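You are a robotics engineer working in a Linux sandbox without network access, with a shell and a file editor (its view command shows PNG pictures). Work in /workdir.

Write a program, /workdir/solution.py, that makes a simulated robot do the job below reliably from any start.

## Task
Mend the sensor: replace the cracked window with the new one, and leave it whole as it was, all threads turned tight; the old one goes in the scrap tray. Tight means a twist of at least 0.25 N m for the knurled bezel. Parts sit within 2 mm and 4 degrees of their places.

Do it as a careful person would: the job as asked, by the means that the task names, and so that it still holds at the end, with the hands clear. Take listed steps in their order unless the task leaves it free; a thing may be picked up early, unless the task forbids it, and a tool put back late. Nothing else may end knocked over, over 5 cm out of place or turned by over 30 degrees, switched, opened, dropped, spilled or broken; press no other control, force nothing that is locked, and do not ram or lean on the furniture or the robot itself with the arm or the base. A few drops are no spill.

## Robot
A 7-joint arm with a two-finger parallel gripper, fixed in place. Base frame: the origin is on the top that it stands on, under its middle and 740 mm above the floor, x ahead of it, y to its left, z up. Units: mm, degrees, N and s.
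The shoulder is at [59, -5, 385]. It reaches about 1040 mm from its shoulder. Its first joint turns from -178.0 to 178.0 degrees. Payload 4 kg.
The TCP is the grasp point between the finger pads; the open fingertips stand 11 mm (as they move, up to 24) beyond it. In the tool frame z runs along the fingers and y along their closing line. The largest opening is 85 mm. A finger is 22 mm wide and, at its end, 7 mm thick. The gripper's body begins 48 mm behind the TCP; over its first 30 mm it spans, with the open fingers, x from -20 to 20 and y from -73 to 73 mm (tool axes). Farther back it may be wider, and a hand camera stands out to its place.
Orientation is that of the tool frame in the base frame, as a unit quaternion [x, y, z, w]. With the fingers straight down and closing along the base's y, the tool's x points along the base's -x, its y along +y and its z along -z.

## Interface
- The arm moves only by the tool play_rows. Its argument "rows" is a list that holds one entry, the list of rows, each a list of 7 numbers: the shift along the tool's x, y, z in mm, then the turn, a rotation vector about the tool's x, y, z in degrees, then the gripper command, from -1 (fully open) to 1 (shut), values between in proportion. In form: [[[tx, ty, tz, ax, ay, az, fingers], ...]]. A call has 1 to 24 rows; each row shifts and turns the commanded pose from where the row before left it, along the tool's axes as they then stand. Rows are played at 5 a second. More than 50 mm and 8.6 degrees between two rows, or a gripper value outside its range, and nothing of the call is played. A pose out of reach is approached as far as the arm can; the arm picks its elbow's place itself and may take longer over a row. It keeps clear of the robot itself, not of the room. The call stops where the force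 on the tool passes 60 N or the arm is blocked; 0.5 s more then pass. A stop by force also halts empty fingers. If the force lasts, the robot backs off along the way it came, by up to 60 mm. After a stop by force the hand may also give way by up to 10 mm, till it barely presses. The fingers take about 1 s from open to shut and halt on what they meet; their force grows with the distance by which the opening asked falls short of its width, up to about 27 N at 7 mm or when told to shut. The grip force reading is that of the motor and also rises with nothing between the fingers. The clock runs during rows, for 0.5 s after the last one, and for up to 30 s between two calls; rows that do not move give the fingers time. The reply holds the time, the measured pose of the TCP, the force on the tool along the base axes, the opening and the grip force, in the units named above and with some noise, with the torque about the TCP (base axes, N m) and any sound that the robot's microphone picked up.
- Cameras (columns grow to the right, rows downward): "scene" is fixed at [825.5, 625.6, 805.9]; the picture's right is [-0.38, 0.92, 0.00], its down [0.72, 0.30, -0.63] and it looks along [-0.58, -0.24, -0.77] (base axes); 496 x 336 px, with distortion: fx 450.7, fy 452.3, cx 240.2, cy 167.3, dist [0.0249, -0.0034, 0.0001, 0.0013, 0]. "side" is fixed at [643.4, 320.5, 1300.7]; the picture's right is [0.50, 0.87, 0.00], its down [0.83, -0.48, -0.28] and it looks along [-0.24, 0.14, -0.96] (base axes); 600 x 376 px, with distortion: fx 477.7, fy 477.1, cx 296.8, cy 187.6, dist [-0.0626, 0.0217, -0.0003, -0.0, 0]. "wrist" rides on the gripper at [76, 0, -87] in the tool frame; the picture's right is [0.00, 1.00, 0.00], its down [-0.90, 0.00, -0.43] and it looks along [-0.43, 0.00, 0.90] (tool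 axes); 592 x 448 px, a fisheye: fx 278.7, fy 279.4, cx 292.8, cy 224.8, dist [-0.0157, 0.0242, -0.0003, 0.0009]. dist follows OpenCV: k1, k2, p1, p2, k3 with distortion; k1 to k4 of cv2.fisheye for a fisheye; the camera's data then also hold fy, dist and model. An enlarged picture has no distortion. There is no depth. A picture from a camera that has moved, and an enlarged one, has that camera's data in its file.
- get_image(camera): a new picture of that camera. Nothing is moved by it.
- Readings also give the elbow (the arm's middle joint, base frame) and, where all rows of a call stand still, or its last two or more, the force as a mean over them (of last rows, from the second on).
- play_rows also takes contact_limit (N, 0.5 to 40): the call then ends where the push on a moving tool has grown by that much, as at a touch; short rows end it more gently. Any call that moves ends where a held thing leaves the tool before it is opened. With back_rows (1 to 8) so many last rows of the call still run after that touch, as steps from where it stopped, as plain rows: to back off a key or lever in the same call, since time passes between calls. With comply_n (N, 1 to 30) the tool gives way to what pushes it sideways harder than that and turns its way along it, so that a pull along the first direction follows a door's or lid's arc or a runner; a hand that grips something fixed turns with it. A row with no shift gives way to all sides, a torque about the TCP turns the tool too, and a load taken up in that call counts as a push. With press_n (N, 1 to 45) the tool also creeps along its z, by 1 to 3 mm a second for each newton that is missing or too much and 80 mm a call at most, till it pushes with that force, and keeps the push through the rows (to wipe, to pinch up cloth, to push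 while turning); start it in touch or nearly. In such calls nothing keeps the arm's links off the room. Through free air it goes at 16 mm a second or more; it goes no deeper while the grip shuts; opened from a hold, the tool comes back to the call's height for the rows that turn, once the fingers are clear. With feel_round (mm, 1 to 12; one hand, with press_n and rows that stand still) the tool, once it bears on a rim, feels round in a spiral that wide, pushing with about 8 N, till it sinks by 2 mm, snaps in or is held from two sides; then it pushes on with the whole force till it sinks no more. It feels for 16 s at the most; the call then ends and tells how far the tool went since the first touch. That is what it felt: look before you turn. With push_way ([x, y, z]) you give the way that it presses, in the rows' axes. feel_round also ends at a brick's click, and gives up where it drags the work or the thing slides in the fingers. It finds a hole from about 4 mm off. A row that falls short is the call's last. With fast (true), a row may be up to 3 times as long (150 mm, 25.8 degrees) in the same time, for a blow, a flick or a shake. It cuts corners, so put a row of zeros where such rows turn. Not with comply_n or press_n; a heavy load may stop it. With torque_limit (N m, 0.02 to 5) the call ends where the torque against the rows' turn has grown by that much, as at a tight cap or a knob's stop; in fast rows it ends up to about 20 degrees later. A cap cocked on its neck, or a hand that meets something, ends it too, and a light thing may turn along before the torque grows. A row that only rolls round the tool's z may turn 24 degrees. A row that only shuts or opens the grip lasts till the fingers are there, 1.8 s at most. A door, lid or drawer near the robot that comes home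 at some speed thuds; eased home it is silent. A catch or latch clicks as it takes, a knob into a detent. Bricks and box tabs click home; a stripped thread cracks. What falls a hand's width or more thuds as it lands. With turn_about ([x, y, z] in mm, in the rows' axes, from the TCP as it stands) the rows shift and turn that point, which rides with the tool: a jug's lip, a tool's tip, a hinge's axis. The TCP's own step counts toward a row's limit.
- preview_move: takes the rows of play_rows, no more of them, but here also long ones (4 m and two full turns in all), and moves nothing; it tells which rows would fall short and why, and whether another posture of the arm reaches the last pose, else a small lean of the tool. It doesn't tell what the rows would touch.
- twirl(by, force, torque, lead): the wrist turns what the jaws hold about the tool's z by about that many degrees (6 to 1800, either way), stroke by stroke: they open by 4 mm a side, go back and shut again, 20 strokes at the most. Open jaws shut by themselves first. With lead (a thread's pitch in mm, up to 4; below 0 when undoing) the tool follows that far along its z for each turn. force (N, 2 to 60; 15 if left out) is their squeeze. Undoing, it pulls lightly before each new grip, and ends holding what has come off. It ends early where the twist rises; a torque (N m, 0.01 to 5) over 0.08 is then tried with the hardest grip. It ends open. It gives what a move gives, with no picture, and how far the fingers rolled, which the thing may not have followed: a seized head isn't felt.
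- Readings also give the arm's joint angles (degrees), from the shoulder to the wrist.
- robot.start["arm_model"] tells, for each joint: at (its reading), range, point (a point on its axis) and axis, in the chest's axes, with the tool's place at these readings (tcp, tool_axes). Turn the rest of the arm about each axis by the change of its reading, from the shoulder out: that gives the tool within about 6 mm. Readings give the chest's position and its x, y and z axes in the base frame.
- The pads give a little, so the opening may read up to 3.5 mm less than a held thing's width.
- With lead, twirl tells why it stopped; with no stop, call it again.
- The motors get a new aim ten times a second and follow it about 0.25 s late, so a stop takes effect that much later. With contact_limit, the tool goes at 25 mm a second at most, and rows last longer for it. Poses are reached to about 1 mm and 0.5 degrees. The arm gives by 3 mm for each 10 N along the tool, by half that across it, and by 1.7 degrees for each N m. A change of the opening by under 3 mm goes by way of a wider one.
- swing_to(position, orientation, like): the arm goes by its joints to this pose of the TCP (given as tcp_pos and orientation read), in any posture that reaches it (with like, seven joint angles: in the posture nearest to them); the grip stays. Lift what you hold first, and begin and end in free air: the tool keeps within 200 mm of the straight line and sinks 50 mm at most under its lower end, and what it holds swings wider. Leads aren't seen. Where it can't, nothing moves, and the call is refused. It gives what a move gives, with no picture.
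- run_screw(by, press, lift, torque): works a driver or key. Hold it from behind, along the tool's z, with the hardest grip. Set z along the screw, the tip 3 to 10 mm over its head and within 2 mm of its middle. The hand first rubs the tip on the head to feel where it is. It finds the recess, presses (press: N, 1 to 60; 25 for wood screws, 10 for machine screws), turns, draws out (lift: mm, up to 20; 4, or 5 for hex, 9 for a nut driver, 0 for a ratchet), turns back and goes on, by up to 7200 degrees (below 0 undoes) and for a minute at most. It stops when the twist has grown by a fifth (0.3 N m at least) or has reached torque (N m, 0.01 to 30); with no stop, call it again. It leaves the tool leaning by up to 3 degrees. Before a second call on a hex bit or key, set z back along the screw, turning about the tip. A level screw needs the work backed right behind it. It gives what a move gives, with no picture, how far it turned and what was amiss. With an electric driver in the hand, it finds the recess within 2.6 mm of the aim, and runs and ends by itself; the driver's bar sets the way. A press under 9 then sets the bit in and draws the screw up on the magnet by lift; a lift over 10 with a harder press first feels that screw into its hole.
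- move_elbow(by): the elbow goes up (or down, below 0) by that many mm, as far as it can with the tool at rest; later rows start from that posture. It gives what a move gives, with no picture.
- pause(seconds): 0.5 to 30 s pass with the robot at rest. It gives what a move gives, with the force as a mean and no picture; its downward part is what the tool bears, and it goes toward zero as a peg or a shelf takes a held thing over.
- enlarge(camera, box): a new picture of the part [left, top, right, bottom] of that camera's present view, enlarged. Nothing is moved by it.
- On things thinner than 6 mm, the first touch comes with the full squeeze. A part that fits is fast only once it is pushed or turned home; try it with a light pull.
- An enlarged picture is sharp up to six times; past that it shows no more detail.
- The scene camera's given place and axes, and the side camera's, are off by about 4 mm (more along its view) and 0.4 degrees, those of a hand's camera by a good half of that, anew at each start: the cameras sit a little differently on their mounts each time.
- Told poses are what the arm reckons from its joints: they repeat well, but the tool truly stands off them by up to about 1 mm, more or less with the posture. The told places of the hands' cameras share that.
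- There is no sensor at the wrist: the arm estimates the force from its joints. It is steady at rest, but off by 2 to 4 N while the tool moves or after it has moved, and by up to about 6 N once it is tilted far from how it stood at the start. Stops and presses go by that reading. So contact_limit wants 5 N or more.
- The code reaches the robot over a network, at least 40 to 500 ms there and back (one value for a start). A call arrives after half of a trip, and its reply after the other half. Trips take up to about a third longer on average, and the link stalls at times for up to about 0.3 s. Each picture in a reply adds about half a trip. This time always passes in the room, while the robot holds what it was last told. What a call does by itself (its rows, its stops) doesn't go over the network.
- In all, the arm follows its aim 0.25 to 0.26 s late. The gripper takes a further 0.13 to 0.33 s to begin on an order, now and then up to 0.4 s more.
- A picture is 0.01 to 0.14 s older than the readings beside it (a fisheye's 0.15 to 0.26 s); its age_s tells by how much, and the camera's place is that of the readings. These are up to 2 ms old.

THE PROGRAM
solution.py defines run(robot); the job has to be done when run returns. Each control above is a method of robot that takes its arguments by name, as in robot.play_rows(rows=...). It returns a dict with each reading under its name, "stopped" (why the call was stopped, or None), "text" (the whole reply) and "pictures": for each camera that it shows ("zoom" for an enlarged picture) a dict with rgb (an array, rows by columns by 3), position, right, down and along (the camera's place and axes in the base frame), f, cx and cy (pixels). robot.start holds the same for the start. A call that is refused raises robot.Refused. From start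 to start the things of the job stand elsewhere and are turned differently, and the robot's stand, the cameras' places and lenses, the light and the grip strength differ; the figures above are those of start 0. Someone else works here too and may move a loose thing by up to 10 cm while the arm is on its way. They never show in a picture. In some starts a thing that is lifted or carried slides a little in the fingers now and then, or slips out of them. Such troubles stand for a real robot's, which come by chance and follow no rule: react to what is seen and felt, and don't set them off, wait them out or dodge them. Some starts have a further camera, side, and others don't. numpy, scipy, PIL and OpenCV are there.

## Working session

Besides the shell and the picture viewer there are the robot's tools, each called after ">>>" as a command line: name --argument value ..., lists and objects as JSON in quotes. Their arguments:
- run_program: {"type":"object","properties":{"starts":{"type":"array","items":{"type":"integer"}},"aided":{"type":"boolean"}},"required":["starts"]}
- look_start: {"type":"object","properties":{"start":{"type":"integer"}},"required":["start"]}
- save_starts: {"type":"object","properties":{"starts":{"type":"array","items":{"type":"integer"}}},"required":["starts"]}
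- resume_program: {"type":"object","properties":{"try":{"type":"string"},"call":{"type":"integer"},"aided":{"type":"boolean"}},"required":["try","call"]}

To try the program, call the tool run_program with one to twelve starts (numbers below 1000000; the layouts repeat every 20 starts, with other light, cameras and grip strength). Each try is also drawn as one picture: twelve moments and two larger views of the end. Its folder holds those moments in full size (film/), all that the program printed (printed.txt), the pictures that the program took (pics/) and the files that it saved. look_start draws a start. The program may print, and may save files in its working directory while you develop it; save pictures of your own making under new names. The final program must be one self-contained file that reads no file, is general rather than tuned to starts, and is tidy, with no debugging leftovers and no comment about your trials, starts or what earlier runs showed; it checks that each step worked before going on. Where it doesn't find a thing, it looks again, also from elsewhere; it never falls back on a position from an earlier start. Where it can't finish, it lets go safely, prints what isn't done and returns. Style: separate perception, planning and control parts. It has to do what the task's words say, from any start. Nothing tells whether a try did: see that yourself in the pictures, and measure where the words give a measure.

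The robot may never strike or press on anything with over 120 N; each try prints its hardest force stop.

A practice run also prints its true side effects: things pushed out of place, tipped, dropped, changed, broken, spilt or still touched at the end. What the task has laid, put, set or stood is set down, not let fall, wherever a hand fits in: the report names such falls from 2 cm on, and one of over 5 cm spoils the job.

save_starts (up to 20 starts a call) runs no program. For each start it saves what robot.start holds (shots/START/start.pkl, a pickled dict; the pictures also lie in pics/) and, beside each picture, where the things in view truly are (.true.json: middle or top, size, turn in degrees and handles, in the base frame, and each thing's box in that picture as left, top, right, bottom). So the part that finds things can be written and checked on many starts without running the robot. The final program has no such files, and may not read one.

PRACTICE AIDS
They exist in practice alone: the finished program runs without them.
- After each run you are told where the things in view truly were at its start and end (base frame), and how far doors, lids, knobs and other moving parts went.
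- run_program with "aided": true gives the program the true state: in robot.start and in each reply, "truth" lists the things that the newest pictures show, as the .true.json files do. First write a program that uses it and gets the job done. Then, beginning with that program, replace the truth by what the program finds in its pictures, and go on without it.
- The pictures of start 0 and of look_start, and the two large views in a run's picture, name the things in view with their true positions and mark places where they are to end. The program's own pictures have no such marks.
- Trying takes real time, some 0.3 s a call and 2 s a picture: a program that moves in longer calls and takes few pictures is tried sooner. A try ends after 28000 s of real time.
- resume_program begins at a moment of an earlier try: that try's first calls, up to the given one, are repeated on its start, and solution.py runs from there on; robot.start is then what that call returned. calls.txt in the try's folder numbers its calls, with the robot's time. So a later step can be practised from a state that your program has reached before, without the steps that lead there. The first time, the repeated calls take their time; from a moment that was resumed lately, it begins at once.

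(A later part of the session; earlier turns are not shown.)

```bash
cd /workdir && sed -n 1060,1556p solution.py
```

```text
    def _right_wrist(self):
        """Turn a flipped wrist back, high up and with the hand empty; tell whether that was done."""
        if self.arm.held_width or not self.arm.wrist_flipped:
            return False
        self.straighten()
        return True

    def straighten(self):
        """Go high over the sensor and take up the usual posture there."""
        lookout = Pose(point(self.sensor, LOOKOUT_HEIGHT + 40))
        self._go(replace(lookout, roll=self.arm.aim.roll))
        self.arm.swing(lookout, posture(lookout))

    def seat_of(self, part):
        return Place(point(self.sensor, part.seat), UP)

    def find_sensor(self):
        """Find the sensor in the pictures at hand, or else from other lookouts, and go over it."""
        self.arm.swing(self.arm.aim.at_height(LOOKOUT_HEIGHT + 40))
        for direction in (None, 20, 80, -40, -100):
            if direction is not None:
                lookout = Pose(point(SHOULDER + 450 * heading(direction), LOOKOUT_HEIGHT))
                self.arm.swing(lookout, posture(lookout))
            for camera in ["wrist", *self.eyes.fixed_cameras]:
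                head = self._pick_out(HEAD, camera, self.eyes.wide(camera), 2)
                if head:
                    self.sensor = head.centre
                    lookout = Pose(point(self.sensor, LOOKOUT_HEIGHT))
                    self.arm.swing(lookout, posture(lookout))
                    return
        raise GiveUp("the sensor was not found")

    def measure_sensor(self):
        """Learn how the hand camera sits by looking at the sensor from three sides, then find its axis."""
        self.arm.open()
        self.sensor = self._sight_sensor(80, 120)[1]
        sightings = [self._sight_sensor(32, roll) for roll in (120, 0, -120)]
        self.sensor, disagreement = self.eyes.calibrate(sightings)
        if disagreement > 2.0:
            raise Mishap("the views of the sensor disagree")
        self.sensor = self._sight_sensor(32, 0)[1]
        self.places.update({part: self.seat_of(part) for part in (BEZEL, SEAL, OLD_WINDOW)})

    def _sight_sensor(self, height, roll):
        """Look at the closed sensor from so high over it; give the tool's turn and the bezel's middle."""
        self.travel(Pose(point(self.sensor, HEAD.seat + height), roll))
        head = self.eyes.measure(HEAD, self.seat_of(HEAD))
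        if head is None:
            raise Mishap("the bezel was not recognised from close by")
        return self.arm.rot, head.centre

    def survey(self, wanted=None, tries=1, over=None):
        """Look over the table from high up: map it, find the tray and look for a wanted part."""
        self.travel(within_reach(Pose(point(self.sensor if over is None else over, LOOKOUT_HEIGHT), -90.0)))
        self.arm.open()
        views, trays = [], []
        for roll, cameras in ((-90, ["wrist"]), (0, ["wrist"]), (90, ["wrist", *self.eyes.fixed_cameras])):
            self.arm.roll_to(roll)
            for camera in cameras:
                views.append(self.eyes.wide(camera))
                trays.append(find_tray(views[-1]))
                if wanted and wanted not in self.places:
                    self._note(wanted, self._pick_out(wanted, camera, views[-1], tries))
        self.arm.raise_elbow()
        self.tray = next(filter(None, trays), None)
        self.space = Workspace(height_limits(views), self.sensor, self.tray, self.arm.meets_body)

    def lookouts(self):
        """Places to look from: over the sensor first, then round it."""
        direction = azimuth(self.sensor)
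        return [self.sensor] + [SHOULDER + reach * heading(direction + side)
                                for reach, side in ((620, 0), (450, -35), (450, 35), (300, 0))]

    def _note(self, part, place):
        if place:
            self.places[part] = place
        else:
            self.places.pop(part, None)

    def _is_twin(self, part, centre):
        """Whether the other window is known to be at this point."""
        twin = self.places.get({WINDOW: OLD_WINDOW, OLD_WINDOW: WINDOW}.get(part))
        return twin is not None and np.linalg.norm(twin.centre - centre) < 25

    def _is_ruled_out(self, centre):
        """Whether the part that is being sought has been looked for at this point twice in vain."""
        return sum(np.linalg.norm(lead - centre) < 25 for lead in self.false_leads) >= 2

    def _pick_out(self, part, camera, view, tries):
        """Enlarge the likeliest places in a wide view until one shows the part."""
        likely = [centre for centre in likely_places(part, view) if not self._is_twin(part, centre)]
        for centre in likely[:tries]:
            place, close = self.eyes.sight(part, Place(centre - part.height / 2 * UP, UP), camera)
            if place and self._is_real(part, place, close):
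                return place
        return None

    def _is_real(self, part, place, view):
        """Tell the part from a printed picture of it, and one window from the other."""
        if part is HEAD:
            seal = view.colours_at(place.centre + circle(14, 10.5, 24)) == BLUE
            return place.tilt < 6 and abs(place.centre[2] - part.seat) < 25 and seal.mean() > 0.25
        if flat_distance(place.centre, self.sensor) > 80 and not lies_on_table(part, place, view):
            return False
        if lowest(part, place) < -25 or self._is_twin(part, place.centre) or self._is_ruled_out(place.centre):
            return False
        return not part.reversible or place.tilt > 15 or part in windows_like(place, view)

    def search(self, part):
        """Find a part whose place is not known."""
        self.survey(part)
        for roll in (90, 0, -90):
            if part not in self.places:
                self.travel(Pose(point(self.sensor, TRAVEL_HEIGHTS[1]), roll))
                place, view = self.eyes.sight(part, self.seat_of(part))
                on_sensor = place and self._is_real(part, place, view)
                self._note(part, place if on_sensor else self._pick_out(part, "wrist", self.eyes.wide(), 2))
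        for over in self.lookouts():
            if part not in self.places:
                self.survey(part, 3, over)
        if part not in self.places:
            trouble = Mishap if self.false_leads else GiveUp
            self.false_leads.clear()
            raise trouble(f"the {part.name} was not found")

    def inspect(self, part):
        """Bring the open hand over a part and measure its place from there."""
        for _ in range(6):
            if part not in self.places:
                self.search(part)
            near, place = self.places.pop(part), None
            try:
                place = self._look_closely(part, near)
            finally:
                self.false_leads = [] if place else [*self.false_leads, near.centre]
            self._note(part, place)
            if place and np.linalg.norm(place.centre - near.centre) < 12:
                return place
        raise Mishap(f"the {part.name} was not recognised from close by")

    def _look_closely(self, part, near):
        """The place of a part that should be near a point, or None; where light glares, try other sides."""
        hover = self.space.grasp(part, near).shifted(HOVER * UP)
        sides = [replace(hover, roll=roll) for roll in (0, 75, 150, -75, -150) if abs(roll - hover.roll) > 40]
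        found = None
        for pose in [hover, *sides]:
            if pose is not hover and (self.space.crowding(pose, FULL_OPENING) or self.arm.meets_body(pose)):
                continue
            self.travel(pose)
            if self.arm.opening < part.width + FINGER_ROOM - 3:
                self.arm.open(part.width + FINGER_ROOM)
            place, view = self.eyes.sight(part, near)
            if place and self._is_real(part, place, view):
                found = place
                if lies_square(part, place, view):
                    break
            if view is None or not glares(part, near, view):
                break
        return found

    def see_tray(self):
        """Look where the tray is now."""
        for over in [None, *self.lookouts()]:
            if over is not None:
                self.travel(within_reach(Pose(point(over, TRAVEL_HEIGHTS[-1]))))
            for camera in ["wrist", *self.eyes.fixed_cameras]:
                self.tray = find_tray(self.eyes.wide(camera))
                if self.tray:
                    return self.tray
        raise GiveUp("the scrap tray was not found")

    def is_seated(self, part, rise=0.0, slack=2.0):
        """Look whether a part sits square on the sensor, so much above its final place."""
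        seat = Place(point(self.sensor, part.seat + rise), UP)
        for roll in (0, 75, -75, 150):
            self.travel(grasp_pose(part, seat, roll).shifted(35 * UP))
            place = self.eyes.measure(part, seat)
            if (place and place.tilt < 4 and flat_distance(place.centre, seat.centre) < 2.5
                    and abs(place.centre[2] - seat.centre[2]) < slack):
                return True
        return False


# ---------------------------------------------------------------------------
# The job: handling the parts
# ---------------------------------------------------------------------------

class Fitter:
    """Carries out the steps of the repair, and mends what goes wrong in them."""

    STROKE = 142.0
    MOST_MISHAPS = 14

    def __init__(self, robot):
        self.arm = Arm(robot)
        self.eyes = Eyes(robot, self.arm)
        self.scout = Scout(self.arm, self.eyes)
        self.part = self.held = None
        self.mishaps = 0

    def persist(self, step, *args):
        """Repeat a step until it works."""
        while True:
            try:
                return step(*args)
            except Mishap as mishap:
                self.recover(mishap)

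    def recover(self, mishap):
        """Empty the hand, back off, straighten the arm and map the table anew."""
        self.mishaps += 1
        if self.mishaps > self.MOST_MISHAPS:
            raise GiveUp(str(mishap))
        print(f"Trying again, as {mishap}.")
        self.persist(self.let_go)
        if self.scout.space:
            self.persist(self.scout.straighten)
            self.persist(self.scout.survey, self.part)

    def let_go(self):
        """Set down what the hand carries, or else open it, and lift it clear."""
        if self.held and self.arm.held_width:
            if self.arm.pos[2] < TRAVEL_HEIGHTS[0]:
                self.arm.move(within_reach(self.arm.aim.shifted(25 * UP)))
            self.park()
            return
        self.held = None
        if self.arm.held_width:
            self.arm.open(self.arm.held_width + FINGER_ROOM)
        if self.arm.pos[2] < TRAVEL_HEIGHTS[1]:
            self.arm.move(within_reach(self.arm.aim.shifted(HOVER * UP)))

    def grip(self, part, place, grasp):
        """Take hold of a part from above and lift it off."""
        self.scout.travel(grasp.shifted(HOVER * UP))
        self.arm.open(part.width + FINGER_ROOM)
        self.arm.settle(0.7)
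        if self.arm.feel(grasp.pos[2], step=5.0):
            if self.arm.pos[2] - grasp.pos[2] > part.height - part.grip - 3:
                raise Mishap(f"the fingers met something beside the {part.name}")
            self.arm.move(self.arm.aim.shifted(1.5 * UP))
        self.arm.shut_on(part.width)
        back = self.arm.rot.inv()
        held = Place(back.apply(place.centre - self.arm.pos) * [1, 0, 1], back.apply(place.axis))
        if not self.lift_off(part, held):
            raise Mishap(f"the {part.name} did not come up")

    def lift_off(self, part, held):
        """Pull lightly on the gripped part; tell whether it came."""
        self.part, start = part, self.arm.aim
        place = self.scout.places.pop(part)
        if self.arm.feel(start.pos[2] + 10, force=9.0):
            self.arm.move(start)
            self.scout.places[part] = place
            return False
        self.held = held
        if lowest(part, place) < 2.5:
            self.scout.space.vacate(part, place)
        return True

    def release(self):
        """Open the fingers on the part that has been set down, and note its place."""
        pos, rot = self.arm.pos, self.arm.rot
        self.scout.places[self.part] = Place(pos + rot.apply(self.held.centre), rot.apply(self.held.axis))
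        self.held = None
        self.withdraw(self.part)

    def withdraw(self, part):
        self.arm.open(part.width + FINGER_ROOM)
        self.arm.move(self.arm.aim.shifted(35 * UP))

    def set_down(self, spot, lean):
        """Lower the held part onto a spot until it touches, and let go."""
        self.scout.travel(landing_pose(self.part, self.held, spot, lean).shifted(40 * UP))
        seen = self.eyes.in_hand(self.part, self.held)
        self.held = seen or self.held
        landing = landing_pose(self.part, self.held, spot, lean).pos[2]
        self.scout.space.mark(self.part, spot)
        touched = self.arm.feel(landing + 6, step=5.0) or self.arm.feel(landing - 12, step=2.0)
        if not touched or self.arm.pos[2] > landing + (7 if seen else 20):
            raise Mishap(f"the {self.part.name} did not come down where it should")
        self.release()

    def park(self, for_tipping=False):
        """Set the held part on a free spot; if wanted, on one with room to tip it upright afterwards."""
        lean = resting_lean(self.held)
        upright = abs(lean - upright_lean(self.held)) < 20
        leans = (LEAN_OUT, LEAN_IN, 0.0) if for_tipping and not upright else (lean, 0.0)
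        self.set_down(self.scout.space.free_spot(self.part, leans), lean)

    def pick_up(self, part, place):
        """Lift a part from wherever it is."""
        if part is BEZEL and place.tilt < 8 and flat_distance(place.centre, self.scout.sensor) < 3:
            self.unscrew(place.centre[2] - part.seat)
        else:
            self.grip(part, place, self.scout.space.grasp(part, place))

    def take_off(self, part):
        """See to it that a part is off the sensor and lies on the table."""
        for _ in range(3):
            place = self.scout.inspect(part)
            if lowest(part, place) < 2.5:
                return
            self.pick_up(part, place)
            self.park()
        raise Mishap(f"the {part.name} did not stay on the table")

    def stand_up(self, part):
        """Get a part to stand upright on the table, within a plain grasp; give its place and that grasp."""
        for _ in range(6):
            place = self.scout.inspect(part)
            grasp = self.scout.space.grasp(part, place)
            if place.tilt < 8 and lowest(part, place) < 2.5 and not grasp.lean:
                return place, grasp
            turn = self.scout.space.quarter_turn(part, place)
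            if turn:
                self.tip_over(part, place, *turn)
            else:
                self.pick_up(part, place)
                self.park(for_tipping=True)
        raise Mishap(f"the {part.name} would not stand upright")

    def tip_over(self, part, place, grasp, lean):
        """Lift a part with one lean of the hand and put it back with another."""
        spot = point(place.centre, 0.0)
        self.grip(part, place, grasp)
        self.arm.move(grasp.shifted(30 * UP), landing_pose(part, self.held, spot, lean).shifted(40 * UP))
        self.set_down(spot, lean)

    def regrip_bezel(self, rise, roll):
        """Take a fresh hold of the bezel, which stands so high on its thread."""
        self.arm.open(BEZEL.width + FINGER_ROOM)
        grasp = grasp_pose(BEZEL, self.scout.seat_of(BEZEL), self.arm.aim.roll).shifted(rise * UP)
        self.arm.move(grasp.at_height(self.arm.aim.pos[2]))
        self.arm.roll_to(roll)
        if self.arm.feel(grasp.pos[2], step=5.0):
            raise Mishap("the fingers met something beside the bezel")
        self.arm.settle(0.6)
        self.arm.shut_on(BEZEL.width)

    def unscrew(self, rise):
        """Undo the bezel stroke by stroke until a light pull lifts it off."""
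        held = Place((fingertip(BEZEL.width) + BEZEL.grip - BEZEL.height / 2) * UP, -UP)
        rise = 0.0 if rise < 1.0 else min(rise, THREAD_LENGTH)
        for _ in range(12):
            undone = rise == THREAD_LENGTH
            self.regrip_bezel(rise, -self.STROKE)
            if self.arm.roll_to(0.0 if undone else self.STROKE, THREAD_PITCH, turn=14.0):
                raise Mishap("the bezel would not turn")
            if undone and self.lift_off(BEZEL, held):
                return
            rise = min(rise + 2 * self.STROKE / 360 * THREAD_PITCH, THREAD_LENGTH)
        raise GiveUp("the bezel does not come off")

    def scrap(self):
        """See to it that the cracked window lies in the tray."""
        for _ in range(3):
            place = self.scout.inspect(OLD_WINDOW)
            if lowest(OLD_WINDOW, place) < TRAY_FLOOR + 4 and self.scout.see_tray().margin(place.centre) > 10:
                return
            tray = self.scout.tray or self.scout.see_tray()
            self.grip(OLD_WINDOW, place, self.scout.space.grasp(OLD_WINDOW, place))
            for _ in range(4):
                spot = point(tray.centre, TRAY_FLOOR)
                lean = least_lean(OLD_WINDOW, self.held, spot)
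                landing = landing_pose(OLD_WINDOW, self.held, spot, lean)
                self.scout.travel(landing.at_height(TRAVEL_HEIGHTS[0]))
                tray = self.scout.see_tray()
                if flat_distance(tray.centre, spot) < 6:
                    break
            self.set_down(spot, lean)
        raise Mishap("the cracked window did not stay in the tray")

    def insert(self, part, rise):
        """Bring a part over the sensor and ease it down until it is so much above its final place."""
        self.grip(part, *self.stand_up(part))
        seat = point(self.scout.sensor, part.seat + rise)
        above = seat + (24.0 if part is BEZEL else 12.0) * UP
        self.scout.travel(pose_for(self.held, above + 12 * UP, 0.0))
        for nudge in [np.zeros(3), *circle(1.0, 0.0, 3), *-circle(1.5, 0.0, 3)]:
            self.held, lean = self.check_hold()
            start, home = pose_for(self.held, above + nudge, lean), pose_for(self.held, seat, lean).pos[2]
            self.arm.move(start)
            for height in (home + 7, home - 6):
                self.arm.settle()
                if self.arm.feel(height, step=1.5):
                    break
            if self.arm.pos[2] < home + 1.5:
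                self.release()
                return
            self.arm.move(start)
        raise Mishap(f"the {part.name} did not go into its place")

    def check_hold(self):
        """Look how the part sits in the fingers; give that and the lean that sets it square."""
        held = self.eyes.in_hand(self.part, self.held)
        if held is None:
            raise Mishap(f"the {self.part.name} was not recognised in the fingers")
        self.held, lean = held, upright_lean(held)
        grip = held.centre[2] + self.part.height / 2 - fingertip(self.part.width)
        tilted = abs(lean) > 12 or abs(held.axis[1]) > 0.07
        if tilted or abs(held.centre[0]) > 8 or grip < self.part.grip - 3.5:
            raise Mishap(f"the {self.part.name} has shifted in the fingers")
        return held, lean if abs(lean) > 2.5 else 0.0

    def assemble(self):
        """Stack the new window, the seal ring and the bezel, going back where a lower one is upset."""
        stack = [WINDOW, SEAL, BEZEL]
        done = 0
        while done < len(stack):
            try:
                self.put_on(stack[done])
                done += 1
            except Mishap as mishap:
                self.recover(mishap)
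                self.persist(self.take_off, stack[done])
                while done and not self.persist(self.scout.is_seated, stack[done - 1]):
                    done -= 1
                    self.persist(self.take_off, stack[done])

    def put_on(self, part):
        """Bring a part into its final place and look whether it sits there."""
        rise = THREAD_LENGTH if part is BEZEL else 0.0
        self.insert(part, rise)
        if not self.scout.is_seated(part, rise):
            raise Mishap(f"the {part.name} does not sit square")
        if part is BEZEL:
            self.run_down()
            if not self.scout.is_seated(HEAD, slack=1.2):
                raise Mishap("the bezel binds above its seat")

    def run_down(self):
        """Turn the bezel down its thread until the twist begins to rise."""
        rise = THREAD_LENGTH
        for _ in range(10):
            self.regrip_bezel(rise, self.STROKE)
            self.arm.move(self.arm.aim.shifted(-0.5 * UP))
            met = self.arm.roll_to(-self.STROKE, THREAD_PITCH, turn=14.0, torque_limit=1.2 * TIGHT)
            rise = max(rise - (self.STROKE - self.arm.aim.roll) / 360 * THREAD_PITCH, 0.0)
            if met and rise < 0.3:
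                break
        self.withdraw(BEZEL)

    def tighten(self):
        """Turn the seated bezel on briskly until the pads slip on it, then measure the twist it bears."""
        self.scout.travel(grasp_pose(BEZEL, self.scout.seat_of(BEZEL)).shifted(35 * UP))
        for _ in range(3):
            for _ in range(3):
                self.regrip_bezel(0.0, self.STROKE / 2)
                self.arm.roll_to(-self.STROKE / 2, turn=16.0, torque_limit=6 * TIGHT)
            twist = self.twist_borne()
            if twist > TIGHT + TWIST_NOISE:
                self.withdraw(BEZEL)
                print(f"The bezel bears a twist of {twist:.2f} N m.")
                return
        raise GiveUp(f"the bezel was only shown to bear {twist:.2f} N m")

    def twist_borne(self):
        """Strain the gripped bezel over one ridge of its knurl, let go, and give the twist that it took."""
        readings = []
        for _ in range(8):
            self.arm.roll_to(self.arm.aim.roll - 3.0)
            readings.extend(self.arm.twists(3))
        self.arm.open(BEZEL.width + FINGER_ROOM)
        return np.percentile(np.abs(readings - self.arm.twists(5).mean()), 90)

    def stand_clear(self):
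        self.arm.open()
        self.scout.travel(within_reach(self.arm.aim.at_height(max(TRAVEL_HEIGHTS[1], self.arm.aim.pos[2]))))

    def steps(self):
        return [("find the sensor", self.scout.find_sensor),
                ("find the new window", self.scout.search, WINDOW),
                ("measure the sensor", self.scout.measure_sensor),
                ("take off the bezel", self.take_off, BEZEL),
                ("take off the seal ring", self.take_off, SEAL),
                ("put the cracked window in the tray", self.scrap),
                ("put on the new window, the seal ring and the bezel", self.assemble),
                ("turn the bezel tight", self.tighten),
                ("check that the cracked window is still in the tray", self.scrap),
                ("lift the hand clear", self.stand_clear)]


def run(robot):
    fitter = Fitter(robot)
    steps = fitter.steps()
    try:
        while steps:
            fitter.persist(*steps[0][1:])
            steps.pop(0)
        print("The window is replaced, the bezel is tight and the old window lies in the tray.")
    except (GiveUp, robot.Refused) as reason:
        print(f"Stopped, as {reason}. Not done: {'; '.join(step[0] for step in steps)}.")
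        try:
            fitter.let_go()
        except (Mishap, robot.Refused) as trouble:
            print(f"The hand could not be cleared, as {trouble}.")
```

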